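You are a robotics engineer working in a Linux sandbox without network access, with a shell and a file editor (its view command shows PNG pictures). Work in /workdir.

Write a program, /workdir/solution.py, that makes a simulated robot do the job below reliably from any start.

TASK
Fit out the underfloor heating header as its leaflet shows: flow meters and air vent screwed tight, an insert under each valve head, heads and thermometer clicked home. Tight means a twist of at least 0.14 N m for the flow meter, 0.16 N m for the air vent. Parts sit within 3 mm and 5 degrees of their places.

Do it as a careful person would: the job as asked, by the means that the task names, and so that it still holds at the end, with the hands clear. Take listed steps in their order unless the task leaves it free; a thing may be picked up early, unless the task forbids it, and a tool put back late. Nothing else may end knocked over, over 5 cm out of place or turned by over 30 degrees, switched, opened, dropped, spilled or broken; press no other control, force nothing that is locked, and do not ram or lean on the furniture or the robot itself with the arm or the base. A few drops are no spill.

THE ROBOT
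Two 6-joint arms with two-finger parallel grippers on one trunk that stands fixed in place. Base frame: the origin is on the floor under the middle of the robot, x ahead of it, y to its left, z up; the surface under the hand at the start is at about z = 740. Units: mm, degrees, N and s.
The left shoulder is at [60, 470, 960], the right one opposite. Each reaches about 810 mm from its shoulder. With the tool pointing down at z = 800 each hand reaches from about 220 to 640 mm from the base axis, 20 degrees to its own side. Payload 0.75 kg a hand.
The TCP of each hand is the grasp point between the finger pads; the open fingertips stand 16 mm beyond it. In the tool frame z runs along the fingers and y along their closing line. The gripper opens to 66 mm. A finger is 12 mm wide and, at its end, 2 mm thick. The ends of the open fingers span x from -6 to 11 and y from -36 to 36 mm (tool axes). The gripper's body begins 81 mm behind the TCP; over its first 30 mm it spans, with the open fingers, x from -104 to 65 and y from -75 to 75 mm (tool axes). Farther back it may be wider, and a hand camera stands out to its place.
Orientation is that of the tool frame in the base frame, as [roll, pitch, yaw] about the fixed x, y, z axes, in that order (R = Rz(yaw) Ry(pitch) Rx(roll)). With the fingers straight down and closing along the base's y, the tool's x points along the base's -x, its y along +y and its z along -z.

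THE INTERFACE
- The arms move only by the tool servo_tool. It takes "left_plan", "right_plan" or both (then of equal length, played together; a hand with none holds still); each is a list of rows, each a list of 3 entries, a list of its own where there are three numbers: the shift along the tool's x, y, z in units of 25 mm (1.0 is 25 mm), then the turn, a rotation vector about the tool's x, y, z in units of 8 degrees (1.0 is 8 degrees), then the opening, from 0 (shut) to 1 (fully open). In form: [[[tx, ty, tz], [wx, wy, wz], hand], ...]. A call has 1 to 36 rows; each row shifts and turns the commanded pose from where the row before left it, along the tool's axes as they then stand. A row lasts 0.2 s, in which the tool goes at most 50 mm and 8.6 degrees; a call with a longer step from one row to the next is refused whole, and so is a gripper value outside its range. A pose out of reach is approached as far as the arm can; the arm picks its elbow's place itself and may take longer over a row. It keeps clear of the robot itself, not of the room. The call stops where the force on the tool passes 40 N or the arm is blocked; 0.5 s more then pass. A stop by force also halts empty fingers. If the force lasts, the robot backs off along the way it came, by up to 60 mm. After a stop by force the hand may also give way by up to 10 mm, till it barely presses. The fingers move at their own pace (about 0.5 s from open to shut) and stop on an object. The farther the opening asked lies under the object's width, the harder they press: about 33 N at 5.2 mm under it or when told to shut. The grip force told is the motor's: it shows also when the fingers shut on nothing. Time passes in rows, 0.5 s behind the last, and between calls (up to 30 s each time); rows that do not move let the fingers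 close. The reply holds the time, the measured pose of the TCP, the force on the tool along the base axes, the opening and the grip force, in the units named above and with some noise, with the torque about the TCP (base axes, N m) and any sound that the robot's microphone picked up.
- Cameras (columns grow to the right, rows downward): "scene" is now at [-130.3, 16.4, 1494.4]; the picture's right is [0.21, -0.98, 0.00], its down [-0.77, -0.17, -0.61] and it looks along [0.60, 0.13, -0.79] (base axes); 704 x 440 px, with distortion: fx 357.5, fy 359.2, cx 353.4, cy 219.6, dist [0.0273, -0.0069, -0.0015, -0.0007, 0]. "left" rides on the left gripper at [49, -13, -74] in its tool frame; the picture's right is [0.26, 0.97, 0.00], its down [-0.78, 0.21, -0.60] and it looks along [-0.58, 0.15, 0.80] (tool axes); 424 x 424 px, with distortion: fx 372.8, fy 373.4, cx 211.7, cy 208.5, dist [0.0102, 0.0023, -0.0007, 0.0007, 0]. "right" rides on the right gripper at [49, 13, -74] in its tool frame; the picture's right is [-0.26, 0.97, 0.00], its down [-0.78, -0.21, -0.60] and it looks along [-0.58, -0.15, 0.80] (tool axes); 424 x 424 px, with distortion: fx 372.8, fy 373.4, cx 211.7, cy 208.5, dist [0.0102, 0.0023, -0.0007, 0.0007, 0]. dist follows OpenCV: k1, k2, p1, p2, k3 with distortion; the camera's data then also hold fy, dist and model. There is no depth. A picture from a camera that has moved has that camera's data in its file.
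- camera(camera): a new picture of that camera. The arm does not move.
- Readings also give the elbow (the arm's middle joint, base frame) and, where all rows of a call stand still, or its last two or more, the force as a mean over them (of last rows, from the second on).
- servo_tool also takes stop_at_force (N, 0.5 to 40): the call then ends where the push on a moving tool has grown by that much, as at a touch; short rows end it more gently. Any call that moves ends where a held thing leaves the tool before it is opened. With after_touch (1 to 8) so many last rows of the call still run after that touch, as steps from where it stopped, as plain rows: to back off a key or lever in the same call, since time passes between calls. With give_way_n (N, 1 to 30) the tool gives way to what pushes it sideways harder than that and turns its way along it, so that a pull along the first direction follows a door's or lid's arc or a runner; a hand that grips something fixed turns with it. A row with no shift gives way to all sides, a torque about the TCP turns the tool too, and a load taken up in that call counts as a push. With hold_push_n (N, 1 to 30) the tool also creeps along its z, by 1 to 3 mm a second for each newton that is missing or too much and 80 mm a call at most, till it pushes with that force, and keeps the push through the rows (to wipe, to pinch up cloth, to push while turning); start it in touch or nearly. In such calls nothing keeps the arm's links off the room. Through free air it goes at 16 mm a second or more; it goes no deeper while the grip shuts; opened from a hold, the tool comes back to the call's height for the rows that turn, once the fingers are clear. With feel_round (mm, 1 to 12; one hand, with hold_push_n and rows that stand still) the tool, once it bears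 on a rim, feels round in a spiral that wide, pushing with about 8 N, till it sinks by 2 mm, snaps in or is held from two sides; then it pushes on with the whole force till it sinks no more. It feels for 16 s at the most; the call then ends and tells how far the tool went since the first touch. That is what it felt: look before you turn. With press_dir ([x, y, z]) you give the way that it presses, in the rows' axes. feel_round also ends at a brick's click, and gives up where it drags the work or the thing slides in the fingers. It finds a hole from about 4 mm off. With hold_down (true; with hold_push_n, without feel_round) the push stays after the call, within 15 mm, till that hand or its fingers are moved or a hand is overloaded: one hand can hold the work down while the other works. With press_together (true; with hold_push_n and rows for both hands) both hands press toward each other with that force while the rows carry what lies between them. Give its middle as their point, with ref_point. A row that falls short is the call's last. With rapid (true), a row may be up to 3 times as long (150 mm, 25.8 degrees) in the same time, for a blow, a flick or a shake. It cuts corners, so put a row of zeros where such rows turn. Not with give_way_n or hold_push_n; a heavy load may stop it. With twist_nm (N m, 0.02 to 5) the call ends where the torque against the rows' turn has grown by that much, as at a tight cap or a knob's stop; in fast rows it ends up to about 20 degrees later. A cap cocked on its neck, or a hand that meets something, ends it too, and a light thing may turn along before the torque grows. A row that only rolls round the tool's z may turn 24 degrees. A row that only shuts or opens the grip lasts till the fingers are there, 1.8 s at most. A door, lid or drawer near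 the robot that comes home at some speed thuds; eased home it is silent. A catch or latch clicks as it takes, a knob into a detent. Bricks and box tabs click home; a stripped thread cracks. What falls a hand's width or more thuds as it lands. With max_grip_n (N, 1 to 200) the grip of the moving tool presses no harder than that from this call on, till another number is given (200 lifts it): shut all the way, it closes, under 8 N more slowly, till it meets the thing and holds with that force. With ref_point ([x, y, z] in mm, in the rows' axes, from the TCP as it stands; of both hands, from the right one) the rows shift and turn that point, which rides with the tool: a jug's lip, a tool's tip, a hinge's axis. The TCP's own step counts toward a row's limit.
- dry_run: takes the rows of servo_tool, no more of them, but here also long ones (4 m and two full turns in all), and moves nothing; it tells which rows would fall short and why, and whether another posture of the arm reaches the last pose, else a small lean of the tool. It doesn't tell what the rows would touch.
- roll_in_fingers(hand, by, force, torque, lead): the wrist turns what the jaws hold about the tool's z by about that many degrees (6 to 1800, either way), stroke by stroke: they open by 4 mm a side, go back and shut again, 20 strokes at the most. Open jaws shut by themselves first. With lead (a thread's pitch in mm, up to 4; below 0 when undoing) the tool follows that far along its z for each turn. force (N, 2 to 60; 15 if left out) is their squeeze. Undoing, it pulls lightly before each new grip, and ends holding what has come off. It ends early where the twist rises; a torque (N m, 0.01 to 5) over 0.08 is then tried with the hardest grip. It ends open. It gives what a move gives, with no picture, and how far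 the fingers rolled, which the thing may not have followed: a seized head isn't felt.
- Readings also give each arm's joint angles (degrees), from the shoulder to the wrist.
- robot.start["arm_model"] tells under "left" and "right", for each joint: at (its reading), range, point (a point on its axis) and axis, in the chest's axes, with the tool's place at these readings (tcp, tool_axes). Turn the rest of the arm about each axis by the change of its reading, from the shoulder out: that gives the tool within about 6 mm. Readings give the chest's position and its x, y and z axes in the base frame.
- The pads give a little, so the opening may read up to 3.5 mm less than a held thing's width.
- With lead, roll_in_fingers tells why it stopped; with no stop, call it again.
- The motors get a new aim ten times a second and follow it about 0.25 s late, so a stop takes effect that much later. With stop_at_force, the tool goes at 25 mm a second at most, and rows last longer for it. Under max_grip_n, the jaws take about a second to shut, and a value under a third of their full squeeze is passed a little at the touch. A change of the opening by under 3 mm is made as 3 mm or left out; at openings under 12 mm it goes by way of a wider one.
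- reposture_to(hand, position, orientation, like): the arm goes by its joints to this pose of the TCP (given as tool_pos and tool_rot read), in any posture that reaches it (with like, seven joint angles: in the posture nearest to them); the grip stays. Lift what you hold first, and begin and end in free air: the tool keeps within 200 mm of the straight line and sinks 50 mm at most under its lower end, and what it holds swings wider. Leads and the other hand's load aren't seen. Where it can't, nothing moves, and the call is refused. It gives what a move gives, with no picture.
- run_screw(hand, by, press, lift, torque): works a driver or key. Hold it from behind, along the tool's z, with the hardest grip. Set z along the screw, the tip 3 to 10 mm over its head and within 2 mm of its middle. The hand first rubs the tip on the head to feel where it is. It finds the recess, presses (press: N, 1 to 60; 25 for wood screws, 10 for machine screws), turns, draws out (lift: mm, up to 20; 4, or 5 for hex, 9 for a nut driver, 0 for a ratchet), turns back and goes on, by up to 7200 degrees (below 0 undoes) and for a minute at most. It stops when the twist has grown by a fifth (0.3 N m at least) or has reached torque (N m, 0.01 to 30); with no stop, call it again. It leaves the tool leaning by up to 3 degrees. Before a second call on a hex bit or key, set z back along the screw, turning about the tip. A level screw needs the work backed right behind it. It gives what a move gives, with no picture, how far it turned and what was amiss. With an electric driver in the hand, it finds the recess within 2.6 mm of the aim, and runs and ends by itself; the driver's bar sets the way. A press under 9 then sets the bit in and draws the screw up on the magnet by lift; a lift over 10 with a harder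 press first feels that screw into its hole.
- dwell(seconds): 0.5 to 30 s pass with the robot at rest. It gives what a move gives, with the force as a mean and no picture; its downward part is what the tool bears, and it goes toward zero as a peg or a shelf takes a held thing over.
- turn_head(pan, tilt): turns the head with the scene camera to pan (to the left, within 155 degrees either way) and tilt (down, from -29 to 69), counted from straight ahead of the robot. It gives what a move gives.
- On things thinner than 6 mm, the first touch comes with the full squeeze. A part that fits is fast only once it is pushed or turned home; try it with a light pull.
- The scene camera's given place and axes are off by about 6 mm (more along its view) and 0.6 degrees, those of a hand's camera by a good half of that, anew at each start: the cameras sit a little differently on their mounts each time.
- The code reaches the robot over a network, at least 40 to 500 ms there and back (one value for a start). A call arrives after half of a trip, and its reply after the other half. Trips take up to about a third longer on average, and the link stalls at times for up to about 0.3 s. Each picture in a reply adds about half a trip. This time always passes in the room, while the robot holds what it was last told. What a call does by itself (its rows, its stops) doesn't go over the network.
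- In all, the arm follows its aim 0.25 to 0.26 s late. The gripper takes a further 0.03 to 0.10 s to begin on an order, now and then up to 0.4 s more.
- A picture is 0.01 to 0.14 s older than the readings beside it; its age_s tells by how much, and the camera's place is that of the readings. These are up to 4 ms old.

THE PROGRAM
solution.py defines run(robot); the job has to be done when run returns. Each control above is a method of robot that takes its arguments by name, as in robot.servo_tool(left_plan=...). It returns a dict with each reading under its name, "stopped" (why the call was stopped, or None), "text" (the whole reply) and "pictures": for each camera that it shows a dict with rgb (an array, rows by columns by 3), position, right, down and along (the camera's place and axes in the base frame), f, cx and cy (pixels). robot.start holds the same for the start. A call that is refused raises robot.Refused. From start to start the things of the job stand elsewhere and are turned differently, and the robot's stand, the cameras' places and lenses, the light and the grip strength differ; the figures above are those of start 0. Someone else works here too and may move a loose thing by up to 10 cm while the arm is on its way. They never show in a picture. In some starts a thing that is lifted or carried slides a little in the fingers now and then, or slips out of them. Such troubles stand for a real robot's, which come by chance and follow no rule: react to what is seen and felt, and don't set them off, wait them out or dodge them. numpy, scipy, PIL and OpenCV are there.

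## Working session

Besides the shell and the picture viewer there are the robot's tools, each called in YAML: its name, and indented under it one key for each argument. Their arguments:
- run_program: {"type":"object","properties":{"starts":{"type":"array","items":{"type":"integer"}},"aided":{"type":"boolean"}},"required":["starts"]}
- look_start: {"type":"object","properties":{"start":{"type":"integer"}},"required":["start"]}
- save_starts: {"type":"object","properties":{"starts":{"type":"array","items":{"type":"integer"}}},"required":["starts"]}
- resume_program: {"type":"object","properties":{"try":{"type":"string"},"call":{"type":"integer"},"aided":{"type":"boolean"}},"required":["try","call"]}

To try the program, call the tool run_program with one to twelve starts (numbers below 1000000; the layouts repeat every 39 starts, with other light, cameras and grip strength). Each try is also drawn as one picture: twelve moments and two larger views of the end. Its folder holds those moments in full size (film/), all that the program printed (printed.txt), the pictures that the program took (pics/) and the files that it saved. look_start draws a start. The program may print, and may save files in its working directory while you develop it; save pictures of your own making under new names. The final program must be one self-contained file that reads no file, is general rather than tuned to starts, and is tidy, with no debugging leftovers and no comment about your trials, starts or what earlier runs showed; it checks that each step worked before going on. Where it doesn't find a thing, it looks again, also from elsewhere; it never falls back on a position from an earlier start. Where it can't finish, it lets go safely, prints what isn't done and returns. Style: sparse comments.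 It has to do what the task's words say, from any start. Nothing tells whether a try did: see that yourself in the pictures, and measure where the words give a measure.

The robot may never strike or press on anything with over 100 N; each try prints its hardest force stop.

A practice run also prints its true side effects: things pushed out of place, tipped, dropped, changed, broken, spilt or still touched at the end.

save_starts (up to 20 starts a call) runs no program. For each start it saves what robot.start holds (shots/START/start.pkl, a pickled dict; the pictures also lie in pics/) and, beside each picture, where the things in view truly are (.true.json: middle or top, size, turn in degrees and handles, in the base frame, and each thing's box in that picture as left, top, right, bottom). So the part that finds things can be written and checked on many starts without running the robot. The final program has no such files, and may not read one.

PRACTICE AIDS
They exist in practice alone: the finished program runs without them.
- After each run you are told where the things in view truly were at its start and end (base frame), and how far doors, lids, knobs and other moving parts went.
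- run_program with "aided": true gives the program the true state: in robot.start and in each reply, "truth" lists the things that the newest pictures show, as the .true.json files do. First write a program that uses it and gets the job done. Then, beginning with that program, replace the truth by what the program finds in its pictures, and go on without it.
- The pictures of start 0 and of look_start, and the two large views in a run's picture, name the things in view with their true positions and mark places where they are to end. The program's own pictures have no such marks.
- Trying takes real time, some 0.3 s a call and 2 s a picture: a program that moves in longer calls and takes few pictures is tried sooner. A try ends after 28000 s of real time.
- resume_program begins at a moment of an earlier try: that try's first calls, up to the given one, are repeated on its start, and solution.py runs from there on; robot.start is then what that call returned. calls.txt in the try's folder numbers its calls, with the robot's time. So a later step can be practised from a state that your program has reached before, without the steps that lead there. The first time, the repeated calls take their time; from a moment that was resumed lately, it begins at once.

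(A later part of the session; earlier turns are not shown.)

run_program:
  starts: [70,73,74,61,52,43,109,112,113,100,91,82]
  aided: true

```text
start 70: the program ran to its end; ended at 6408 s after 2532 calls; force stops 17, the hardest at 43 N; side effects: ufh meter0 on the floor; ufh vent was dropped, not set down; ufh head1 was dropped, not set down; ufh head0 was dropped, not set down; picture: runs/032_start70/film.png
truly, at the start (base frame, mm): valve insert middle [381.0, 187.0, 758.0], turned -53.0 degrees; valve insert middle [712.0, 228.0, 758.0], turned -68.0 degrees; valve insert middle [449.0, 136.0, 758.0], turned -74.0 degrees; flow meter middle [595.0, 256.0, 753.0], turned 116.0 degrees; valve head middle [324.0, -126.0, 760.0], turned -1.0 degrees; flow meter middle [589.0, 330.0, 753.0], turned -3.0 degrees; valve head middle [387.0, -32.0, 760.0], turned -150.0 degrees; flow meter middle [404.0, 105.0, 756.0], turned -138.0 degrees; valve head middle [320.0, -255.0, 760.0], turned 3.0 degrees; air vent middle [444.0, -262.0, 756.0], turned -29.0 degrees; thermometer middle [552.0, -195.0, 755.0], turned -83.0 degrees; drilled block middle [477.0, 238.0, 750.0], turned -90.0 degrees; drilled block middle [557.0, -285.0, 751.0], turned -90.0 degrees; leaflet middle [721.0, -30.0, 873.0], turned -90.0 degrees
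truly, at the end (base frame, mm): valve head middle [513.0, -46.0, 780.0], turned -112.0 degrees; flow meter middle [549.0, 0.0, 844.0], turned 170.0 degrees; valve head middle [465.0, -55.0, 837.0], turned 148.0 degrees; flow meter middle [549.0, -55.0, 844.0], turned 119.0 degrees; valve head middle [465.0, 0.0, 837.0], turned -176.0 degrees; air vent middle [549.0, -125.0, 844.0], turned 157.0 degrees; thermometer middle [465.0, -125.0, 821.0], turned -90.0 degrees; small flush button middle [402.0, 490.0, 752.0], turned -90.0 degrees; large flush button middle [477.0, 490.0, 752.0], turned -90.0 degrees; button bezel middle [397.0, 601.0, 746.0], turned -90.0 degrees; drilled block middle [477.0, 243.0, 750.0], turned -90.0 degrees; red tray middle [462.0, -580.0, 752.0], turned -90.0 degrees; blue push rod middle [567.0, 496.0, 781.0], turned -90.0 degrees; black bridge middle [482.0, 595.0, 748.0], turned -90.0 degrees; drilled block middle [561.0, -306.0, 751.0], turned -92.0 degrees; green push rod middle [567.0, 542.0, 781.0], turned -90.0 degrees
truly, parts that move: bench vice screw bar turns from 0 (shut) to 200 (open) degrees: 0 at the start, 0 to 0 on the way, 0 at the end; bench vice jaw slides from 0 (shut) to 80 (open) mm: 0 at the start, 0 to 0 on the way, 0 at the end; element tester range dial turns from 0 (shut) to 150 (open) degrees: 0 at the start, 0 to 0 on the way, 0 at the end; press tool jaw turns from 0 (shut) to 85 (open) degrees: -0 at the start, -0 to -0 on the way, -0 at the end
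flow meter 3: the arm was stopped on its way
flow meter 3: the arm was stopped on its way
flow meter 1: no flow meter is found that can be taken
flow meter 1: no flow meter is found that can be taken
air vent 1: the arm was stopped on its way
air vent 1: the hand does not get to the air vent
air vent 1: the hand does not get to the air vent
air vent 1: the arm was stopped on its way
air vent 1: the arm was stopped on its way
air vent 1: the arm was stopped on its way
air vent 1: the arm was stopped on its way
air vent 1: the arm was stopped on its way
valve insert 2: the arm was stopped on its way
valve insert 2: the arm was stopped on its way
valve insert 2: the arm was stopped on its way
valve insert 2: the arm was stopped on its way
valve insert 2: the arm was stopped on its way
valve insert 2: the arm was stopped on its way
valve insert 1: no valve insert is found that can be taken
valve insert 1: no valve insert is found that can be taken
valve head 2: the arm was stopped on its way
valve head 3: the arm was stopped on its way
valve head 3: the arm was stopped on its way
thermometer 1: the hand does not get to the thermometer
thermometer 1: the hand does not get to the thermometer
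thermometer 1: the hand does not get to the thermometer
thermometer 1: the arm is stopped
thermometer 1: the arm was stopped on its way
thermometer 1: the arm was stopped on its way
thermometer 1: the arm was stopped on its way
flow meter 1: the arm is stopped
flow meter 1: the arm was stopped on its way
flow meter 1: no flow meter is found that can be taken
flow meter 1: no flow meter is found that can be taken
valve insert 1: no valve insert is found that can be taken
valve insert 1: no valve insert is found that can be taken
Not done: flow meter 1
Not done: valve insert 1
Not done: valve head 1

start 73: the program ran to its end; ended at 6653 s after 2330 calls; force stops 19, the hardest at 50 N; side effects: ufh head2 on the floor; ufh head2 was dropped, not set down; picture: runs/032_start73/film.png
truly, at the start (base frame, mm): valve insert middle [341.0, 53.0, 758.0], turned 100.0 degrees; valve insert middle [351.0, 199.0, 758.0], turned 47.0 degrees; valve insert middle [624.0, 346.0, 758.0], turned 144.0 degrees; flow meter middle [535.0, 383.0, 753.0], turned 98.0 degrees; valve head middle [408.0, -206.0, 760.0], turned -168.0 degrees; flow meter middle [580.0, 205.0, 753.0], turned 136.0 degrees; valve head middle [318.0, -243.0, 760.0], turned 34.0 degrees; flow meter middle [458.0, 192.0, 753.0], turned 168.0 degrees; valve head middle [340.0, -104.0, 760.0], turned -128.0 degrees; air vent middle [336.0, -26.0, 756.0], turned -101.0 degrees; thermometer middle [379.0, -340.0, 755.0], turned -128.0 degrees; drilled block middle [557.0, -235.0, 751.0], turned -90.0 degrees; red tray middle [462.0, -530.0, 752.0], turned -90.0 degrees; drilled block middle [477.0, 288.0, 750.0], turned -90.0 degrees
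truly, at the end (base frame, mm): valve insert middle [465.0, -5.0, 822.0], turned 14.0 degrees; valve insert middle [457.0, 283.0, 769.0], turned -30.0 degrees; flow meter middle [617.0, 52.0, 753.0], turned -4.0 degrees; valve head middle [508.0, -12.0, 802.0], turned -91.0 degrees; flow meter middle [549.0, -5.0, 844.0], turned 109.0 degrees; valve head middle [512.0, 55.0, 779.0], turned 65.0 degrees; flow meter middle [549.0, 50.0, 844.0], turned 168.0 degrees; air vent middle [549.0, -75.0, 844.0], turned -163.0 degrees; thermometer middle [465.0, -75.0, 821.0], turned -90.0 degrees; small flush button middle [402.0, 540.0, 752.0], turned -90.0 degrees; drilled block middle [477.0, 289.0, 750.0], turned -90.0 degrees; red tray middle [462.0, -530.0, 752.0], turned -90.0 degrees; large flush button middle [477.0, 540.0, 752.0], turned -90.0 degrees; button bezel middle [397.0, 651.0, 746.0], turned -90.0 degrees; black bridge middle [482.0, 645.0, 748.0], turned -90.0 degrees; drilled block middle [557.0, -235.0, 751.0], turned -90.0 degrees
truly, parts that move: element tester range dial turns from 0 (shut) to 150 (open) degrees: 0 at the start, 0 to 0 on the way, 0 at the end; bench vice screw bar turns from 0 (shut) to 200 (open) degrees: 0 at the start, 0 to 0 on the way, 0 at the end; press tool jaw turns from 0 (shut) to 85 (open) degrees: -0 at the start, -0 to -0 on the way, -0 at the end; bench vice jaw slides from 0 (shut) to 80 (open) mm: 0 at the start, 0 to 0 on the way, 0 at the end
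flow meter 2: the arm was stopped on its way
flow meter 2: the arm was stopped on its way
flow meter 2: the arm was stopped on its way
flow meter 2: the arm was stopped on its way
flow meter 1: no flow meter is found that can be taken
flow meter 1: no flow meter is found that can be taken
air vent 1: the arm was stopped on its way
valve insert 3: the arm was stopped on its way
valve insert 3: the arm was stopped on its way
valve insert 3: the arm was stopped on its way
valve insert 2: the arm was stopped on its way
valve insert 2: no valve insert is found that can be taken
valve insert 2: no valve insert is found that can be taken
valve insert 1: no valve insert is found that can be taken
valve insert 1: no valve insert is found that can be taken
valve head 3: the arm was stopped on its way
valve head 3: the arm was stopped on its way
valve head 3: the valve head does not go into its port
valve head 3: the arm is stopped
valve head 3: the arm was stopped on its way
valve head 3: the arm was stopped on its way
valve head 3: the arm was stopped on its way
valve head 3: the arm was stopped on its way
thermometer 1: the arm was stopped on its way
flow meter 1: no flow meter is found that can be taken
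flow meter 1: no flow meter is found that can be taken
valve insert 2: no valve insert is found that can be taken
valve insert 2: no valve insert is found that can be taken
valve insert 1: no valve insert is found that can be taken
valve insert 1: no valve insert is found that can be taken
valve head 3: no valve head is found that can be taken
valve head 3: no valve head is found that can be taken
Not done: flow meter 1
Not done: valve insert 1
Not done: valve insert 2
Not done: valve head 1
Not done: valve head 2
Not done: valve head 3

start 74: the program ran to its end; ended at 2610 s after 1131 calls; force stops 1, the hardest at 40 N; side effects: none; picture: runs/032_start74/film.png
truly, at the start (base frame, mm): valve insert middle [329.0, 188.0, 758.0], turned 56.0 degrees; valve insert middle [467.0, 410.0, 758.0], turned 88.0 degrees; valve insert middle [364.0, 3.0, 758.0], turned -160.0 degrees; flow meter middle [346.0, 260.0, 753.0], turned 148.0 degrees; valve head middle [393.0, -131.0, 760.0], turned 74.0 degrees; flow meter middle [346.0, 80.0, 753.0], turned -48.0 degrees; valve head middle [334.0, -296.0, 760.0], turned 54.0 degrees; flow meter middle [354.0, 402.0, 753.0], turned 152.0 degrees; valve head middle [469.0, -233.0, 760.0], turned 116.0 degrees; air vent middle [745.0, -270.0, 756.0], turned -85.0 degrees; thermometer middle [317.0, -100.0, 755.0], turned -118.0 degrees; drilled block middle [477.0, 288.0, 750.0], turned -90.0 degrees; leaflet middle [721.0, 20.0, 873.0], turned -90.0 degrees; drilled block middle [557.0, -235.0, 751.0], turned -90.0 degrees
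truly, at the end (base frame, mm): valve insert middle [465.0, -5.0, 822.0], turned 162.0 degrees; valve insert middle [465.0, 50.0, 822.0], turned 132.0 degrees; valve insert middle [465.0, 104.0, 822.0], turned 58.0 degrees; flow meter middle [549.0, 50.0, 844.0], turned 88.0 degrees; valve head middle [465.0, -5.0, 837.0], turned -104.0 degrees; flow meter middle [549.0, -5.0, 844.0], turned -138.0 degrees; valve head middle [465.0, 50.0, 837.0], turned -158.0 degrees; flow meter middle [549.0, 105.0, 844.0], turned 139.0 degrees; valve head middle [465.0, 105.0, 837.0], turned -140.0 degrees; air vent middle [549.0, -75.0, 844.0], turned -98.0 degrees; thermometer middle [465.0, -75.0, 821.0], turned -90.0 degrees; small flush button middle [402.0, 540.0, 752.0], turned -90.0 degrees; drilled block middle [477.0, 288.0, 750.0], turned -90.0 degrees; red tray middle [462.0, -530.0, 752.0], turned -90.0 degrees; large flush button middle [477.0, 540.0, 752.0], turned -90.0 degrees; button bezel middle [397.0, 651.0, 746.0], turned -90.0 degrees
truly, parts that move: bench vice screw bar turns from 0 (shut) to 200 (open) degrees: 0 at the start, 0 to 0 on the way, 0 at the end; press tool jaw turns from 0 (shut) to 85 (open) degrees: -0 at the start, -0 to -0 on the way, -0 at the end
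valve insert 2: the arm was stopped on its way
The header is fitted out.

start 61: the program ran to its end; ended at 3205 s after 1418 calls; force stops 9, the hardest at 40 N; side effects: none; picture: runs/032_start61/film.png
truly, at the start (base frame, mm): valve insert middle [563.0, 228.0, 758.0], turned 139.0 degrees; valve insert middle [633.0, 174.0, 758.0], turned 159.0 degrees; valve insert middle [519.0, 84.0, 758.0], turned 101.0 degrees; flow meter middle [371.0, 81.0, 753.0], turned 121.0 degrees; valve head middle [364.0, -69.0, 760.0], turned 179.0 degrees; flow meter middle [324.0, 175.0, 753.0], turned 134.0 degrees; valve head middle [463.0, -313.0, 760.0], turned -161.0 degrees; flow meter middle [408.0, 287.0, 753.0], turned 26.0 degrees; valve head middle [485.0, -435.0, 760.0], turned -5.0 degrees; air vent middle [363.0, -465.0, 756.0], turned -97.0 degrees; thermometer middle [345.0, -144.0, 755.0], turned -133.0 degrees; button bezel middle [397.0, 551.0, 746.0], turned -90.0 degrees; bridge leg middle [567.0, 584.0, 808.0], turned -90.0 degrees; valve base middle [512.0, 720.0, 780.0], turned -90.0 degrees; black bridge middle [482.0, 545.0, 748.0], turned -90.0 degrees; bridge leg middle [567.0, 538.0, 808.0], turned -90.0 degrees
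truly, at the end (base frame, mm): flow meter middle [549.0, -105.0, 844.0], turned 90.0 degrees; valve head middle [465.0, -105.0, 837.0], turned 39.0 degrees; flow meter middle [549.0, -50.0, 844.0], turned 85.0 degrees; valve head middle [465.0, -50.0, 837.0], turned -159.0 degrees; flow meter middle [549.0, 5.0, 844.0], turned 98.0 degrees; valve head middle [465.0, 5.0, 837.0], turned -164.0 degrees; air vent middle [549.0, -175.0, 844.0], turned -109.0 degrees; thermometer middle [465.0, -175.0, 821.0], turned -90.0 degrees; small flush button middle [402.0, 440.0, 752.0], turned -90.0 degrees; large flush button middle [477.0, 440.0, 752.0], turned -90.0 degrees; button bezel middle [397.0, 551.0, 746.0], turned -90.0 degrees; black bridge middle [482.0, 545.0, 748.0], turned -90.0 degrees; blue push rod middle [567.0, 446.0, 781.0], turned -90.0 degrees; green push rod middle [567.0, 492.0, 781.0], turned -90.0 degrees; bridge leg middle [567.0, 538.0, 808.0], turned -90.0 degrees; drilled block middle [555.0, -337.0, 751.0], turned -88.0 degrees
truly, parts that move: bench vice screw bar turns from 0 (shut) to 200 (open) degrees: 0 at the start, 0 to 0 on the way, 0 at the end; bench vice jaw slides from 0 (shut) to 80 (open) mm: 0 at the start, 0 to 0 on the way, 0 at the end
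flow meter 3: the arm was stopped on its way
valve insert 2: the arm was stopped on its way
valve head 3: the arm was stopped on its way
valve head 3: the arm was stopped on its way
valve head 3: the arm was stopped on its way
The header is fitted out.

start 52: the program ran to its end; ended at 4627 s after 1966 calls; force stops 0; side effects: ufh vent on the floor; ufh dial on the floor; ufh head0 was dropped, not set down; ufh head2 was dropped, not set down; ufh head1 was dropped, not set down; picture: runs/032_start52/film.png
truly, at the start (base frame, mm): valve insert middle [384.0, 280.0, 758.0], turned 147.0 degrees; valve insert middle [489.0, 184.0, 758.0], turned -13.0 degrees; valve insert middle [343.0, 162.0, 758.0], turned 68.0 degrees; flow meter middle [381.0, 383.0, 753.0], turned -132.0 degrees; valve head middle [352.0, -176.0, 760.0], turned -134.0 degrees; flow meter middle [567.0, 266.0, 753.0], turned -103.0 degrees; valve head middle [375.0, -351.0, 760.0], turned 114.0 degrees; flow meter middle [593.0, 354.0, 753.0], turned 20.0 degrees; valve head middle [342.0, 69.0, 760.0], turned 42.0 degrees; air vent middle [357.0, -54.0, 756.0], turned 17.0 degrees; thermometer middle [638.0, -312.0, 755.0], turned 131.0 degrees; drilled block middle [477.0, 288.0, 750.0], turned -90.0 degrees; drilled block middle [557.0, -235.0, 751.0], turned -90.0 degrees
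truly, at the end (base frame, mm): valve insert middle [465.0, -4.0, 822.0], turned 134.0 degrees; flow meter middle [549.0, -5.0, 844.0], turned 119.0 degrees; valve head middle [465.0, 105.0, 837.0], turned -32.0 degrees; flow meter middle [549.0, 105.0, 844.0], turned 110.0 degrees; valve head middle [506.0, 84.0, 772.0], turned 178.0 degrees; flow meter middle [549.0, 50.0, 844.0], turned 160.0 degrees; valve head middle [465.0, 50.0, 837.0], turned 46.0 degrees; thermometer middle [538.0, -1735.0, 20.0], turned -63.0 degrees; small flush button middle [402.0, 540.0, 752.0], turned -90.0 degrees; drilled block middle [476.0, 308.0, 750.0], turned -85.0 degrees; red tray middle [462.0, -530.0, 752.0], turned -90.0 degrees; large flush button middle [477.0, 540.0, 752.0], turned -90.0 degrees; button bezel middle [397.0, 651.0, 746.0], turned -90.0 degrees; drilled block middle [561.0, -235.0, 751.0], turned -88.0 degrees; black bridge middle [482.0, 645.0, 748.0], turned -90.0 degrees; bridge leg middle [567.0, 638.0, 808.0], turned -90.0 degrees
truly, parts that move: element tester range dial turns from 0 (shut) to 150 (open) degrees: 0 at the start, 0 to 0 on the way, 0 at the end; bench vice screw bar turns from 0 (shut) to 200 (open) degrees: 0 at the start, 0 to 0 on the way, 0 at the end; bench vice jaw slides from 0 (shut) to 80 (open) mm: 0 at the start, 0 to 0 on the way, 0 at the end; press tool jaw turns from 0 (shut) to 85 (open) degrees: -0 at the start, -0 to -0 on the way, -0 at the end
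flow meter 1: the arm was stopped on its way
air vent 1: the arm was stopped on its way
air vent 1: no air vent is found that can be taken
air vent 1: no air vent is found that can be taken
valve insert 3: the arm was stopped on its way
valve head 1: the arm was stopped on its way
valve head 1: the arm was stopped on its way
valve head 1: the arm was stopped on its way
valve head 1: the arm was stopped on its way
valve head 1: the arm was stopped on its way
valve head 2: the arm was stopped on its way
valve head 3: no valve head is found that can be taken
valve head 3: no valve head is found that can be taken
thermometer 1: the arm was stopped on its way
thermometer 1: the arm was stopped on its way
thermometer 1: the arm was stopped on its way
thermometer 1: a move leaves the arm's reach
thermometer 1: the arm was stopped on its way
thermometer 1: no thermometer is found that can be taken
air vent 1: no air vent is found that can be taken
air vent 1: no air vent is found that can be taken
valve head 3: no valve head is found that can be taken
valve head 3: no valve head is found that can be taken
thermometer 1: no thermometer is found that can be taken
thermometer 1: no thermometer is found that can be taken
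Not done: air vent 1
Not done: valve head 3
Not done: thermometer 1

start 43: the program ran to its end; ended at 3979 s after 1484 calls; force stops 1, the hardest at 40 N; side effects: none; picture: runs/032_start43/film.png
truly, at the start (base frame, mm): valve insert middle [577.0, 309.0, 758.0], turned -144.0 degrees; valve insert middle [376.0, -27.0, 758.0], turned 19.0 degrees; valve insert middle [324.0, 86.0, 758.0], turned -104.0 degrees; flow meter middle [312.0, 323.0, 753.0], turned 97.0 degrees; valve head middle [383.0, -154.0, 760.0], turned 6.0 degrees; flow meter middle [320.0, 169.0, 753.0], turned -21.0 degrees; valve head middle [479.0, -170.0, 760.0], turned -108.0 degrees; flow meter middle [616.0, 486.0, 753.0], turned 102.0 degrees; valve head middle [514.0, -267.0, 760.0], turned -90.0 degrees; air vent middle [621.0, -242.0, 756.0], turned 128.0 degrees; thermometer middle [630.0, -151.0, 755.0], turned 88.0 degrees; drilled block middle [557.0, -135.0, 751.0], turned -90.0 degrees; red tray middle [462.0, -430.0, 752.0], turned -90.0 degrees; drilled block middle [477.0, 388.0, 750.0], turned -90.0 degrees; leaflet middle [721.0, 120.0, 873.0], turned -90.0 degrees
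truly, at the end (base frame, mm): flow meter middle [549.0, 95.0, 844.0], turned 108.0 degrees; valve head middle [465.0, 205.0, 837.0], turned 94.0 degrees; flow meter middle [511.0, 135.0, 765.0], turned 177.0 degrees; valve head middle [465.0, 95.0, 837.0], turned -146.0 degrees; flow meter middle [549.0, 150.0, 844.0], turned 142.0 degrees; valve head middle [465.0, 150.0, 837.0], turned -140.0 degrees; air vent middle [549.0, 25.0, 844.0], turned -116.0 degrees; thermometer middle [465.0, 25.0, 821.0], turned -90.0 degrees; red tray middle [462.0, -430.0, 752.0], turned -90.0 degrees; drilled block middle [477.0, 388.0, 750.0], turned -90.0 degrees; small flush button middle [402.0, 640.0, 752.0], turned -90.0 degrees; large flush button middle [477.0, 640.0, 752.0], turned -90.0 degrees; blue push rod middle [567.0, 646.0, 781.0], turned -90.0 degrees; drilled block middle [557.0, -135.0, 751.0], turned -90.0 degrees
truly, parts that move: bench vice screw bar turns from 0 (shut) to 200 (open) degrees: 0 at the start, 0 to 0 on the way, 0 at the end; bench vice jaw slides from 0 (shut) to 80 (open) mm: 0 at the start, 0 to 0 on the way, 0 at the end; element tester range dial turns from 0 (shut) to 150 (open) degrees: 0 at the start, 0 to 0 on the way, 0 at the end; press tool start button slides from 0 (shut) to 4 (open) mm: -0 at the start, -0 to -0 on the way, -0 at the end; press tool jaw turns from 0 (shut) to 85 (open) degrees: -0 at the start, -0 to -0 on the way, -0 at the end
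flow meter 2: the arm was stopped on its way
flow meter 1: no flow meter is found that can be taken
flow meter 1: no flow meter is found that can be taken
air vent 1: the arm was stopped on its way
air vent 1: the arm was stopped on its way
valve insert 1: the arm was stopped on its way
valve insert 1: the arm was stopped on its way
valve insert 1: the arm was stopped on its way
valve insert 1: the arm was stopped on its way
flow meter 1: no flow meter is found that can be taken
flow meter 1: no flow meter is found that can be taken
Not done: flow meter 1

start 109: the program ran to its end; ended at 2799 s after 1169 calls; force stops 3, the hardest at 40 N; side effects: none; picture: runs/032_start109/film.png
truly, at the start (base frame, mm): valve insert middle [381.0, 187.0, 758.0], turned -53.0 degrees; valve insert middle [712.0, 228.0, 758.0], turned -68.0 degrees; valve insert middle [449.0, 136.0, 758.0], turned -74.0 degrees; flow meter middle [595.0, 256.0, 753.0], turned 116.0 degrees; valve head middle [324.0, -126.0, 760.0], turned -1.0 degrees; flow meter middle [589.0, 330.0, 753.0], turned -3.0 degrees; valve head middle [387.0, -32.0, 760.0], turned -150.0 degrees; flow meter middle [404.0, 105.0, 756.0], turned -138.0 degrees; valve head middle [320.0, -255.0, 760.0], turned 3.0 degrees; air vent middle [444.0, -262.0, 756.0], turned -29.0 degrees; thermometer middle [552.0, -195.0, 755.0], turned -83.0 degrees; drilled block middle [557.0, -285.0, 751.0], turned -90.0 degrees; drilled block middle [477.0, 238.0, 750.0], turned -90.0 degrees
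truly, at the end (base frame, mm): valve insert middle [465.0, -55.0, 822.0], turned -97.0 degrees; valve insert middle [464.0, 0.0, 822.0], turned -63.0 degrees; valve insert middle [465.0, 55.0, 822.0], turned -31.0 degrees; flow meter middle [549.0, -55.0, 844.0], turned 106.0 degrees; valve head middle [465.0, 55.0, 837.0], turned -169.0 degrees; flow meter middle [549.0, 55.0, 844.0], turned 69.0 degrees; valve head middle [465.0, 0.0, 837.0], turned -108.0 degrees; flow meter middle [549.0, 0.0, 844.0], turned 119.0 degrees; valve head middle [465.0, -55.0, 837.0], turned -126.0 degrees; air vent middle [549.0, -125.0, 844.0], turned -173.0 degrees; thermometer middle [465.0, -125.0, 821.0], turned -91.0 degrees; small flush button middle [402.0, 490.0, 752.0], turned -90.0 degrees; large flush button middle [477.0, 490.0, 752.0], turned -90.0 degrees; button bezel middle [397.0, 601.0, 746.0], turned -90.0 degrees; drilled block middle [477.0, 238.0, 750.0], turned -90.0 degrees; red tray middle [462.0, -580.0, 752.0], turned -90.0 degrees
truly, parts that move: press tool jaw turns from 0 (shut) to 85 (open) degrees: -0 at the start, -0 to -0 on the way, -0 at the end; bench vice screw bar turns from 0 (shut) to 200 (open) degrees: 0 at the start, 0 to 0 on the way, 0 at the end; bench vice jaw slides from 0 (shut) to 80 (open) mm: 0 at the start, 0 to 0 on the way, 0 at the end
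valve insert 2: the valve insert is not in the hand
The header is fitted out.

start 112: the program ran to its end; ended at 2641 s after 1125 calls; force stops 1, the hardest at 40 N; side effects: none; picture: runs/032_start112/film.png
truly, at the start (base frame, mm): valve insert middle [341.0, 53.0, 758.0], turned 100.0 degrees; valve insert middle [351.0, 199.0, 758.0], turned 47.0 degrees; valve insert middle [624.0, 346.0, 758.0], turned 144.0 degrees; flow meter middle [535.0, 383.0, 753.0], turned 98.0 degrees; valve head middle [408.0, -206.0, 760.0], turned -168.0 degrees; flow meter middle [580.0, 205.0, 753.0], turned 136.0 degrees; valve head middle [318.0, -243.0, 760.0], turned 34.0 degrees; flow meter middle [458.0, 192.0, 753.0], turned 168.0 degrees; valve head middle [340.0, -104.0, 760.0], turned -128.0 degrees; air vent middle [336.0, -26.0, 756.0], turned -101.0 degrees; thermometer middle [379.0, -340.0, 755.0], turned -128.0 degrees; drilled block middle [477.0, 288.0, 750.0], turned -90.0 degrees; leaflet middle [721.0, 20.0, 873.0], turned -90.0 degrees; drilled block middle [557.0, -235.0, 751.0], turned -90.0 degrees
truly, at the end (base frame, mm): valve insert middle [465.0, -5.0, 822.0], turned 166.0 degrees; valve insert middle [465.0, 50.0, 822.0], turned -17.0 degrees; valve insert middle [465.0, 104.0, 822.0], turned 101.0 degrees; flow meter middle [549.0, 50.0, 844.0], turned 119.0 degrees; valve head middle [465.0, 105.0, 837.0], turned -101.0 degrees; flow meter middle [549.0, -5.0, 844.0], turned 108.0 degrees; valve head middle [465.0, -5.0, 837.0], turned -103.0 degrees; flow meter middle [549.0, 105.0, 844.0], turned 164.0 degrees; valve head middle [465.0, 50.0, 837.0], turned -147.0 degrees; air vent middle [549.0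, -75.0, 844.0], turned 150.0 degrees; thermometer middle [465.0, -75.0, 821.0], turned -91.0 degrees; small flush button middle [402.0, 540.0, 752.0], turned -90.0 degrees; drilled block middle [477.0, 290.0, 750.0], turned -91.0 degrees; red tray middle [462.0, -530.0, 752.0], turned -90.0 degrees; large flush button middle [477.0, 540.0, 752.0], turned -90.0 degrees; button bezel middle [397.0, 651.0, 746.0], turned -90.0 degrees
truly, parts that move: bench vice screw bar turns from 0 (shut) to 200 (open) degrees: 0 at the start, 0 to 0 on the way, 0 at the end; press tool jaw turns from 0 (shut) to 85 (open) degrees: -0 at the start, -0 to -0 on the way, -0 at the end; bench vice jaw slides from 0 (shut) to 80 (open) mm: 0 at the start, 0 to 0 on the way, 0 at the end
valve insert 1: the valve insert is not in the hand
The header is fitted out.

start 113: the program ran to its end; ended at 2356 s after 1068 calls; force stops 0; side effects: none; picture: runs/032_start113/film.png
truly, at the start (base frame, mm): valve insert middle [329.0, 188.0, 758.0], turned 56.0 degrees; valve insert middle [467.0, 410.0, 758.0], turned 88.0 degrees; valve insert middle [364.0, 3.0, 758.0], turned -160.0 degrees; flow meter middle [346.0, 260.0, 753.0], turned 148.0 degrees; valve head middle [393.0, -131.0, 760.0], turned 74.0 degrees; flow meter middle [346.0, 80.0, 753.0], turned -48.0 degrees; valve head middle [334.0, -296.0, 760.0], turned 54.0 degrees; flow meter middle [354.0, 402.0, 753.0], turned 152.0 degrees; valve head middle [469.0, -233.0, 760.0], turned 116.0 degrees; air vent middle [745.0, -270.0, 756.0], turned -85.0 degrees; thermometer middle [317.0, -100.0, 755.0], turned -118.0 degrees; drilled block middle [477.0, 288.0, 750.0], turned -90.0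 degrees; drilled block middle [557.0, -235.0, 751.0], turned -90.0 degrees; leaflet middle [721.0, 20.0, 873.0], turned -90.0 degrees; red tray middle [462.0, -530.0, 752.0], turned -90.0 degrees
truly, at the end (base frame, mm): valve insert middle [466.0, -5.0, 822.0], turned 159.0 degrees; valve insert middle [465.0, 50.0, 822.0], turned 126.0 degrees; valve insert middle [465.0, 105.0, 822.0], turned -160.0 degrees; flow meter middle [549.0, 50.0, 844.0], turned 90.0 degrees; valve head middle [465.0, -5.0, 837.0], turned -74.0 degrees; flow meter middle [549.0, 105.0, 844.0], turned 97.0 degrees; valve head middle [465.0, 50.0, 837.0], turned -148.0 degrees; flow meter middle [549.0, -5.0, 844.0], turned 92.0 degrees; valve head middle [465.0, 105.0, 837.0], turned -144.0 degrees; air vent middle [549.0, -75.0, 844.0], turned -120.0 degrees; thermometer middle [465.0, -75.0, 821.0], turned -90.0 degrees; small flush button middle [402.0, 540.0, 752.0], turned -90.0 degrees; drilled block middle [477.0, 288.0, 750.0], turned -90.0 degrees; red tray middle [462.0, -530.0, 752.0], turned -90.0 degrees; large flush button middle [477.0, 540.0, 752.0], turned -90.0 degrees; button bezel middle [397.0, 651.0, 746.0], turned -90.0 degrees
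truly, parts that move: element tester range dial turns from 0 (shut) to 150 (open) degrees: 0 at the start, 0 to 0 on the way, 0 at the end; press tool jaw turns from 0 (shut) to 85 (open) degrees: -0 at the start, -0 to -0 on the way, -0 at the end; bench vice screw bar turns from 0 (shut) to 200 (open) degrees: 0 at the start, 0 to 0 on the way, 0 at the end; bench vice jaw slides from 0 (shut) to 80 (open) mm: 0 at the start, 0 to 0 on the way, 0 at the end
The header is fitted out.

start 100: the program ran to its end; ended at 2579 s after 1146 calls; force stops 2, the hardest at 40 N; side effects: none; picture: runs/032_start100/film.png
truly, at the start (base frame, mm): valve insert middle [563.0, 228.0, 758.0], turned 139.0 degrees; valve insert middle [633.0, 174.0, 758.0], turned 159.0 degrees; valve insert middle [519.0, 84.0, 758.0], turned 101.0 degrees; flow meter middle [371.0, 82.0, 753.0], turned 121.0 degrees; valve head middle [364.0, -68.0, 760.0], turned 179.0 degrees; flow meter middle [324.0, 175.0, 753.0], turned 134.0 degrees; valve head middle [463.0, -313.0, 760.0], turned -161.0 degrees; flow meter middle [408.0, 287.0, 753.0], turned 26.0 degrees; valve head middle [485.0, -434.0, 760.0], turned -5.0 degrees; air vent middle [363.0, -465.0, 756.0], turned -97.0 degrees; thermometer middle [345.0, -144.0, 755.0], turned -133.0 degrees; drilled block middle [477.0, 188.0, 750.0], turned -90.0 degrees; drilled block middle [557.0, -335.0, 751.0], turned -90.0 degrees; leaflet middle [721.0, -80.0, 873.0], turned -90.0 degrees; red tray middle [462.0, -630.0, 752.0], turned -90.0 degrees
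truly, at the end (base frame, mm): valve insert middle [465.0, -51.0, 822.0], turned -171.0 degrees; valve insert middle [465.0, 5.0, 822.0], turned 138.0 degrees; flow meter middle [549.0, -105.0, 844.0], turned 93.0 degrees; valve head middle [465.0, -105.0, 837.0], turned -76.0 degrees; flow meter middle [549.0, 5.0, 844.0], turned 90.0 degrees; valve head middle [465.0, -50.0, 837.0], turned -98.0 degrees; flow meter middle [549.0, -50.0, 844.0], turned 72.0 degrees; valve head middle [465.0, 5.0, 837.0], turned -162.0 degrees; air vent middle [549.0, -175.0, 844.0], turned 166.0 degrees; thermometer middle [465.0, -175.0, 821.0], turned -90.0 degrees; small flush button middle [402.0, 440.0, 752.0], turned -90.0 degrees; large flush button middle [477.0, 440.0, 752.0], turned -90.0 degrees; button bezel middle [397.0, 551.0, 746.0], turned -90.0 degrees; black bridge middle [482.0, 545.0, 748.0], turned -90.0 degrees; blue push rod middle [567.0, 446.0, 781.0], turned -90.0 degrees; green push rod middle [567.0, 492.0, 781.0], turned -90.0 degrees
truly, parts that move: bench vice screw bar turns from 0 (shut) to 200 (open) degrees: 0 at the start, 0 to 0 on the way, 0 at the end
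The header is fitted out.

start 91: the program ran to its end; ended at 2707 s after 1128 calls; force stops 0; side effects: none; picture: runs/032_start91/film.png
truly, at the start (base frame, mm): valve insert middle [384.0, 280.0, 758.0], turned 147.0 degrees; valve insert middle [489.0, 184.0, 758.0], turned -13.0 degrees; valve insert middle [343.0, 161.0, 758.0], turned 68.0 degrees; flow meter middle [382.0, 383.0, 753.0], turned -132.0 degrees; valve head middle [352.0, -176.0, 760.0], turned -134.0 degrees; flow meter middle [567.0, 266.0, 753.0], turned -103.0 degrees; valve head middle [375.0, -351.0, 760.0], turned 114.0 degrees; flow meter middle [593.0, 354.0, 753.0], turned 20.0 degrees; valve head middle [342.0, 68.0, 760.0], turned 42.0 degrees; air vent middle [357.0, -54.0, 756.0], turned 17.0 degrees; thermometer middle [638.0, -312.0, 755.0], turned 131.0 degrees; drilled block middle [557.0, -235.0, 751.0], turned -90.0 degrees; drilled block middle [477.0, 288.0, 750.0], turned -90.0 degrees; red tray middle [462.0, -530.0, 752.0], turned -90.0 degrees
truly, at the end (base frame, mm): valve insert middle [465.0, -5.0, 822.0], turned 95.0 degrees; valve insert middle [465.0, 104.0, 822.0], turned 54.0 degrees; valve insert middle [465.0, 50.0, 822.0], turned -175.0 degrees; flow meter middle [549.0, -5.0, 844.0], turned 148.0 degrees; valve head middle [465.0, -5.0, 837.0], turned -112.0 degrees; flow meter middle [549.0, 105.0, 844.0], turned 142.0 degrees; valve head middle [465.0, 105.0, 837.0], turned -100.0 degrees; flow meter middle [549.0, 50.0, 844.0], turned -177.0 degrees; valve head middle [465.0, 50.0, 837.0], turned -155.0 degrees; air vent middle [549.0, -75.0, 844.0], turned -111.0 degrees; thermometer middle [465.0, -75.0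, 821.0], turned -91.0 degrees; small flush button middle [402.0, 540.0, 752.0], turned -90.0 degrees; red tray middle [462.0, -530.0, 752.0], turned -90.0 degrees; drilled block middle [477.0, 288.0, 750.0], turned -90.0 degrees; large flush button middle [477.0, 540.0, 752.0], turned -90.0 degrees; button bezel middle [397.0, 651.0, 746.0], turned -90.0 degrees
truly, parts that move: bench vice screw bar turns from 0 (shut) to 200 (open) degrees: 0 at the start, 0 to 0 on the way, 0 at the end; bench vice jaw slides from 0 (shut) to 80 (open) mm: 0 at the start, 0 to 0 on the way, 0 at the end
The header is fitted out.

start 82: the program ran to its end; ended at 2526 s after 1131 calls; force stops 1, the hardest at 40 N; side effects: none; picture: runs/032_start82/film.png
truly, at the start (base frame, mm): valve insert middle [577.0, 309.0, 758.0], turned -144.0 degrees; valve insert middle [376.0, -27.0, 758.0], turned 19.0 degrees; valve insert middle [324.0, 86.0, 758.0], turned -104.0 degrees; flow meter middle [312.0, 323.0, 753.0], turned 97.0 degrees; valve head middle [383.0, -154.0, 760.0], turned 6.0 degrees; flow meter middle [320.0, 169.0, 753.0], turned -21.0 degrees; valve head middle [479.0, -170.0, 760.0], turned -108.0 degrees; flow meter middle [616.0, 486.0, 753.0], turned 102.0 degrees; valve head middle [514.0, -267.0, 760.0], turned -90.0 degrees; air vent middle [621.0, -242.0, 756.0], turned 128.0 degrees; thermometer middle [630.0, -151.0, 755.0], turned 88.0 degrees; drilled block middle [477.0, 388.0, 750.0], turned -90.0 degrees; drilled block middle [557.0, -135.0, 751.0], turned -90.0 degrees; leaflet middle [721.0, 120.0, 873.0], turned -90.0 degrees
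truly, at the end (base frame, mm): flow meter middle [549.0, 95.0, 844.0], turned 119.0 degrees; valve head middle [465.0, 205.0, 837.0], turned 94.0 degrees; flow meter middle [549.0, 150.0, 844.0], turned 142.0 degrees; valve head middle [465.0, 95.0, 837.0], turned -135.0 degrees; flow meter middle [549.0, 205.0, 844.0], turned 104.0 degrees; valve head middle [465.0, 150.0, 837.0], turned -140.0 degrees; air vent middle [549.0, 25.0, 844.0], turned -169.0 degrees; thermometer middle [465.0, 25.0, 821.0], turned -91.0 degrees; red tray middle [462.0, -430.0, 752.0], turned -90.0 degrees; drilled block middle [477.0, 388.0, 750.0], turned -90.0 degrees; small flush button middle [402.0, 640.0, 752.0], turned -90.0 degrees; large flush button middle [477.0, 640.0, 752.0], turned -90.0 degrees; blue push rod middle [567.0, 646.0, 781.0], turned -90.0 degrees; drilled block middle [557.0, -135.0, 751.0], turned -90.0 degrees; button bezel middle [397.0, 751.0, 746.0], turned -90.0 degrees
truly, parts that move: press tool jaw turns from 0 (shut) to 85 (open) degrees: -0 at the start, -0 to -0 on the way, -0 at the end; bench vice screw bar turns from 0 (shut) to 200 (open) degrees: 0 at the start, 0 to 0 on the way, 0 at the end; bench vice jaw slides from 0 (shut) to 80 (open) mm: 0 at the start, 0 to 0 on the way, 0 at the end
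The header is fitted out.
```

```bash
cd /workdir && python3 build.py && wc -l solution.py && grep -n "dbg\|snap\|DROP\|truth\|open(" solution.py | head; cat build.py; cat src/d_sight.py
```

```text
2271 solution.py
1007:        return "snap" in self.arm.heard or "click" in self.arm.heard
import glob,sys,re
def source(extra=()):
    s='\n\n'.join(open(f).read() for f in sorted(glob.glob('/workdir/src/*.py'))+list(extra))
    if not extra: s=re.sub(r'(?m)^ *(dbg|snap|dbg_set|dbg_point)\(.*\n','',s)
    return s
if __name__=='__main__':
    open('/workdir/solution.py','w').write(source(sys.argv[1:]))
# ---------------------------------------------------------------- pictures

# material: typical colour, spread of its brightness, spread of its hue
LOOKS = {
    TABLE: ((72, 88, 106), 0.25, 0.04), BRASS: ((150, 112, 40), 0.45, 0.10), BORE: ((80, 48, 10), 0.45, 0.15),
    STEEL: ((150, 145, 138), 0.45, 0.06), RED: ((165, 45, 42), 0.30, 0.12), BLUE: ((48, 80, 145), 0.30, 0.10),
    WOOD: ((140, 108, 72), 0.35, 0.05), WHITE: ((185, 183, 178), 0.20, 0.03), GREY: ((90, 92, 94), 0.25, 0.04),
    BLACK: ((30, 30, 31), 0.40, 0.06), GLASS: ((135, 140, 143), 0.25, 0.06), PAPER: ((170, 163, 152), 0.30, 0.08),
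    HAND: ((30, 28, 26), 0.45, 0.06), MAT: ((75, 105, 75), 0.25, 0.04), OTHER: ((100, 100, 100), 0.60, 0.30),
}
COLOUR, SHADE, TINT = (np.array([LOOKS[m][k] for m in sorted(LOOKS)], float) for k in range(3))


def contrasts():
    """For each two materials, the mix of R, G and B that tells them apart best."""
    spread = (SHADE ** 2)[:, None, None] * COLOUR[:, :, None] * COLOUR[:, None]
    spread += ((TINT * norm(COLOUR, axis=1)) ** 2)[:, None, None] * np.eye(3)
    return unit(np.linalg.solve(spread[:, None] + spread[None], (COLOUR[None] - COLOUR[:, None])[..., None])[..., 0])


CONTRAST = contrasts()


def camera_pose(picture):
    return rigid(pose(np.array([picture["right"], picture["down"], picture["along"]]).T, picture["position"]))


class View:
    """A picture with the camera's pose and what hides parts of it."""

    def __init__(self, picture, T, cover=()):
        self.T, self.cover = T, list(cover)
        self.f, self.c = np.array([picture["f"], picture["fy"]]), np.array([picture["cx"], picture["cy"]])
        self.dist = picture["dist"]
        self.rgb = cv2.GaussianBlur(picture["rgb"].astype(np.float32), (0, 0), 0.6)
        self.size = np.array(self.rgb.shape[1::-1])

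    @property
    def eye(self):
        return self.T[:3, 3]

    def moved(self, T, cover):
        view = copy.copy(self)
        view.T, view.cover = T, list(cover)
        return view

    def bend(self, n):
        k1, k2, p1, p2, _ = self.dist
        x, y = n[..., 0], n[..., 1]
        r = np.minimum(x * x + y * y, 2.0)
        s = 1 + k1 * r + k2 * r * r
        return np.stack([x * s + 2 * p1 * x * y + p2 * (r + 2 * x * x), y * s + p1 * (r + 2 * y * y) + 2 * p2 * x * y], -1)

    def pixels(self, X):
        return self.bend(X[..., :2] / np.maximum(X[..., 2:], 1.0)) * self.f + self.c

    def project(self, P):
        return self.pixels((P - self.eye) @ self.T[:3, :3])

    def rays(self, uv):
        n = goal = (uv - self.c) / self.f
        for _ in range(3):
            n = n + goal - self.bend(n)
        return unit(np.concatenate([n, np.ones(n.shape[:-1] + (1,))], -1)) @ self.T[:3, :3].T

    def inside(self, uv, rim=0):
        return np.all((uv >= rim) & (uv <= self.size - 1 - rim), -1)

    def cast(self, bodies, uv):
        return cast(list(bodies) + self.cover, self.eye, self.rays(uv))


def sample(image, uv):
    flat = uv.reshape(-1, 2).astype(np.float32)
    grid = np.resize(flat, (len(flat) // 1024 + 1, 1024, 2))
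    out = cv2.remap(image, grid, None, cv2.INTER_LINEAR, borderMode=cv2.BORDER_REPLICATE)
    return out.reshape((-1,) + image.shape[2:])[:len(flat)].reshape(uv.shape[:-1] + image.shape[2:])


class Outline:
    """Points on the edges of a body that a view should show."""

    def __init__(self, view, body, others=(), spacing=4.0):
        eye = apply(inv(body.T), view.eye)
        parts = [p.edges(eye, spacing * max(norm(eye - p.middle), 40) / view.f[0]) for p in body.pieces]
        P, D = (np.vstack(x) for x in zip(*parts))
        W = apply(body.T, P)
        uv = view.project(W)
        i = np.flatnonzero(view.inside(uv, 4))
        bodies = [body, *others]
        i = i[cast(bodies + view.cover, view.eye, unit(W[i] - view.eye))[0] > norm(W[i] - view.eye, axis=1) - 0.4]
        n = unit(view.project(W[i] + 0.1 * D[i] @ body.T[:3, :3].T) - uv[i])[:, ::-1] * [1, -1]
        _, stuff, face, owner = (x.reshape(2, -1) for x in view.cast(bodies, np.vstack([uv[i] - n, uv[i] + n])))
        keep = (face[0] != face[1]) & (owner == 0).any(0) & (owner < len(bodies)).all(0) & (stuff != HAND).any(0)
        self.index = i[keep]
        self.view, self.P, self.uv, self.n, self.stuff = view, P[self.index], uv[self.index], n[keep], stuff[:, keep]
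        self.plain = (self.stuff[0] == self.stuff[1]) | (self.stuff == OTHER).any(0)
        self.mix = np.where(self.plain[:, None], unit(np.ones(3)), CONTRAST[self.stuff[0], self.stuff[1]])

    def search(self, reach):
        """Keeps the strongest steps in colour across each point."""
        s = np.arange(-reach - 1.5, reach + 1.6, 0.5)
        line = self.uv[:, None] + s[:, None] * self.n[:, None]
        side = 1.3 * (self.n[:, ::-1] * [1, -1])[:, None]
        rgb = sum(sample(self.view.rgb, line + k * side) for k in (-1, 0, 1)) / 3
        value = np.einsum("nsc,nc->ns", rgb, self.mix)
        step = (value[:, 4:] - value[:, :-4] + value[:, 3:-1] - value[:, 1:-3]) / 3
        step = np.where(self.plain[:, None], np.abs(step), step)
        a, b, c = step[:, :-2], step[:, 1:-1], step[:, 2:]
        strength = np.where((b > a) & (b >= c), b / (rgb[:, 3:-3].mean(-1) + 25), 0)
        place = s[3:-3] + 0.25 * (a - c) / np.minimum(a + c - 2 * b, -1e-6) * (strength > 0)
        best = np.argsort(-strength, 1)[:, :5]
        self.place = np.take_along_axis(place, best, 1)
        strength = np.maximum(np.take_along_axis(strength, best, 1), 0)
        self.strength = strength ** 2 / (strength ** 2 + 0.045 ** 2) * np.where(self.plain, 0.4, 1.0)[:, None]
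        self.strength *= np.sqrt(strength / np.maximum(strength[:, :1], 1e-6))
        return self

    def offsets(self, X):
        """How far the points lie along their normals, given in the camera's frame."""
        return np.sum((self.view.pixels(X) - self.uv) * self.n, -1)

    def pull(self, at, width):
        """For points at these offsets: the way to the likeliest edge, and its weight."""
        gap = self.place - at[:, None]
        weight = self.strength / (1 + (gap / width) ** 2) ** 2
        k = weight.argmax(1)[:, None]
        return np.take_along_axis(gap, k, 1)[:, 0], np.take_along_axis(weight, k, 1)[:, 0]


def fit(body, views, others=(), spread=(20, 20, 20, 8, 8, 8), passes=((10, 6), (5, 3), (3, 1.5)), pivot=None, near=None):
    """Moves the body onto its edges in the views. It may leave `near` by about `spread`, in the pivot's axes.

    Returns how well the edges agree (0 to 1) and the information about the pose."""
    near = body.T if near is None else near
    pivot = near if pivot is None else pivot
    rest, stiff = inv(pivot) @ near, 1 / np.square(spread, dtype=float)
    x, agreement, H = twist_of(inv(pivot) @ body.T @ inv(rest)), 0.0, np.zeros((6, 6))
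    for reach, width in passes:
        lines = [o.search(reach) for o in (Outline(v, body, others) for v in views) if len(o.P) > 8]
        if not lines:
            return 0.0, H
        steps = [pivot @ twist(x + e) @ rest for e in 0.01 * np.eye(6)]
        slopes = [np.array([o.offsets(apply(inv(o.view.T) @ T, o.P)) for T in steps]).T / 0.01 for o in lines]
        A, dx = np.vstack(slopes), np.zeros(6)
        for narrow in np.linspace(1, 0.6, 8):
            gap, w = (np.concatenate(z) for z in zip(*(o.pull(J @ dx, width * narrow) for o, J in zip(lines, slopes))))
            H = A.T @ (A * w[:, None]) / (2 + width * width)
            dx += np.linalg.solve(H + np.diag(stiff), A.T @ (w * gap) / (2 + width * width) - stiff * (x + dx))
        x = x + dx
        body.T = rigid(pivot @ twist(x) @ rest)
        agreement = w.sum() / sum(np.where(o.plain, 0.4, 1.0).sum() for o in lines)
    return agreement, H


def likeliest(view, body, poses, others, blur, keep):
    """The few poses, among many with a similar look, whose edges best suit the blurred picture."""
    line = Outline(view, body, others, 2 * blur)
    pick = np.random.default_rng(0).permutation(np.flatnonzero(~line.plain | line.plain.all()))[:350]
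    soft = cv2.GaussianBlur(view.rgb, (0, 0), blur)
    slope = np.dstack([g / (soft.mean(-1, keepdims=True) + 25) for g in np.gradient(soft, axis=(1, 0))]) * blur
    mix = (line.n[pick, :, None] * line.mix[pick, None]).reshape(-1, 6).astype(np.float32)
    scores = []
    for some in np.array_split(poses, len(poses) // 1000 + 1):
        uv = view.pixels(apply(inv(view.T) @ some, line.P[pick]))
        at = np.clip(np.round(uv).astype(int), 0, view.size - 1)
        step = np.einsum("knc,nc->kn", slope[at[..., 1], at[..., 0]], mix)
        scores.append((np.tanh(np.where(line.plain[pick], np.abs(step), step) / 0.08) * view.inside(uv)).sum(1))
    scores, found = np.concatenate(scores), []
    marks = view.pixels(apply(inv(view.T) @ poses, line.P[pick[:6]]))
    for _ in range(keep if len(pick) else 0):
        k = scores.argmax()
        found.append(poses[k])
        scores[norm(marks - marks[k], axis=-1).max(-1) < 5 * blur] = -np.inf
    return found


def acquire(view, body, poses, others=(), blur=2.5, keep=4, **limits):
    """Fits the body from the likeliest of these poses and keeps the best fit."""
    best = (0.0, np.zeros((6, 6)), body.T)
    passes = ((int(4 * blur), 3 * blur), (6, 4), (4, 2.5), (3, 1.5))
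    for k, T in enumerate(likeliest(view, body, poses, others, blur, keep)):
        for skip in (0, 2)[:1 + (k < 2)]:
            body.T = T
            best = max(best, (*fit(body, [view], others, passes=passes[skip:], **limits), body.T), key=lambda r: r[0])
    body.T = best[2]
    return best[:2]
```

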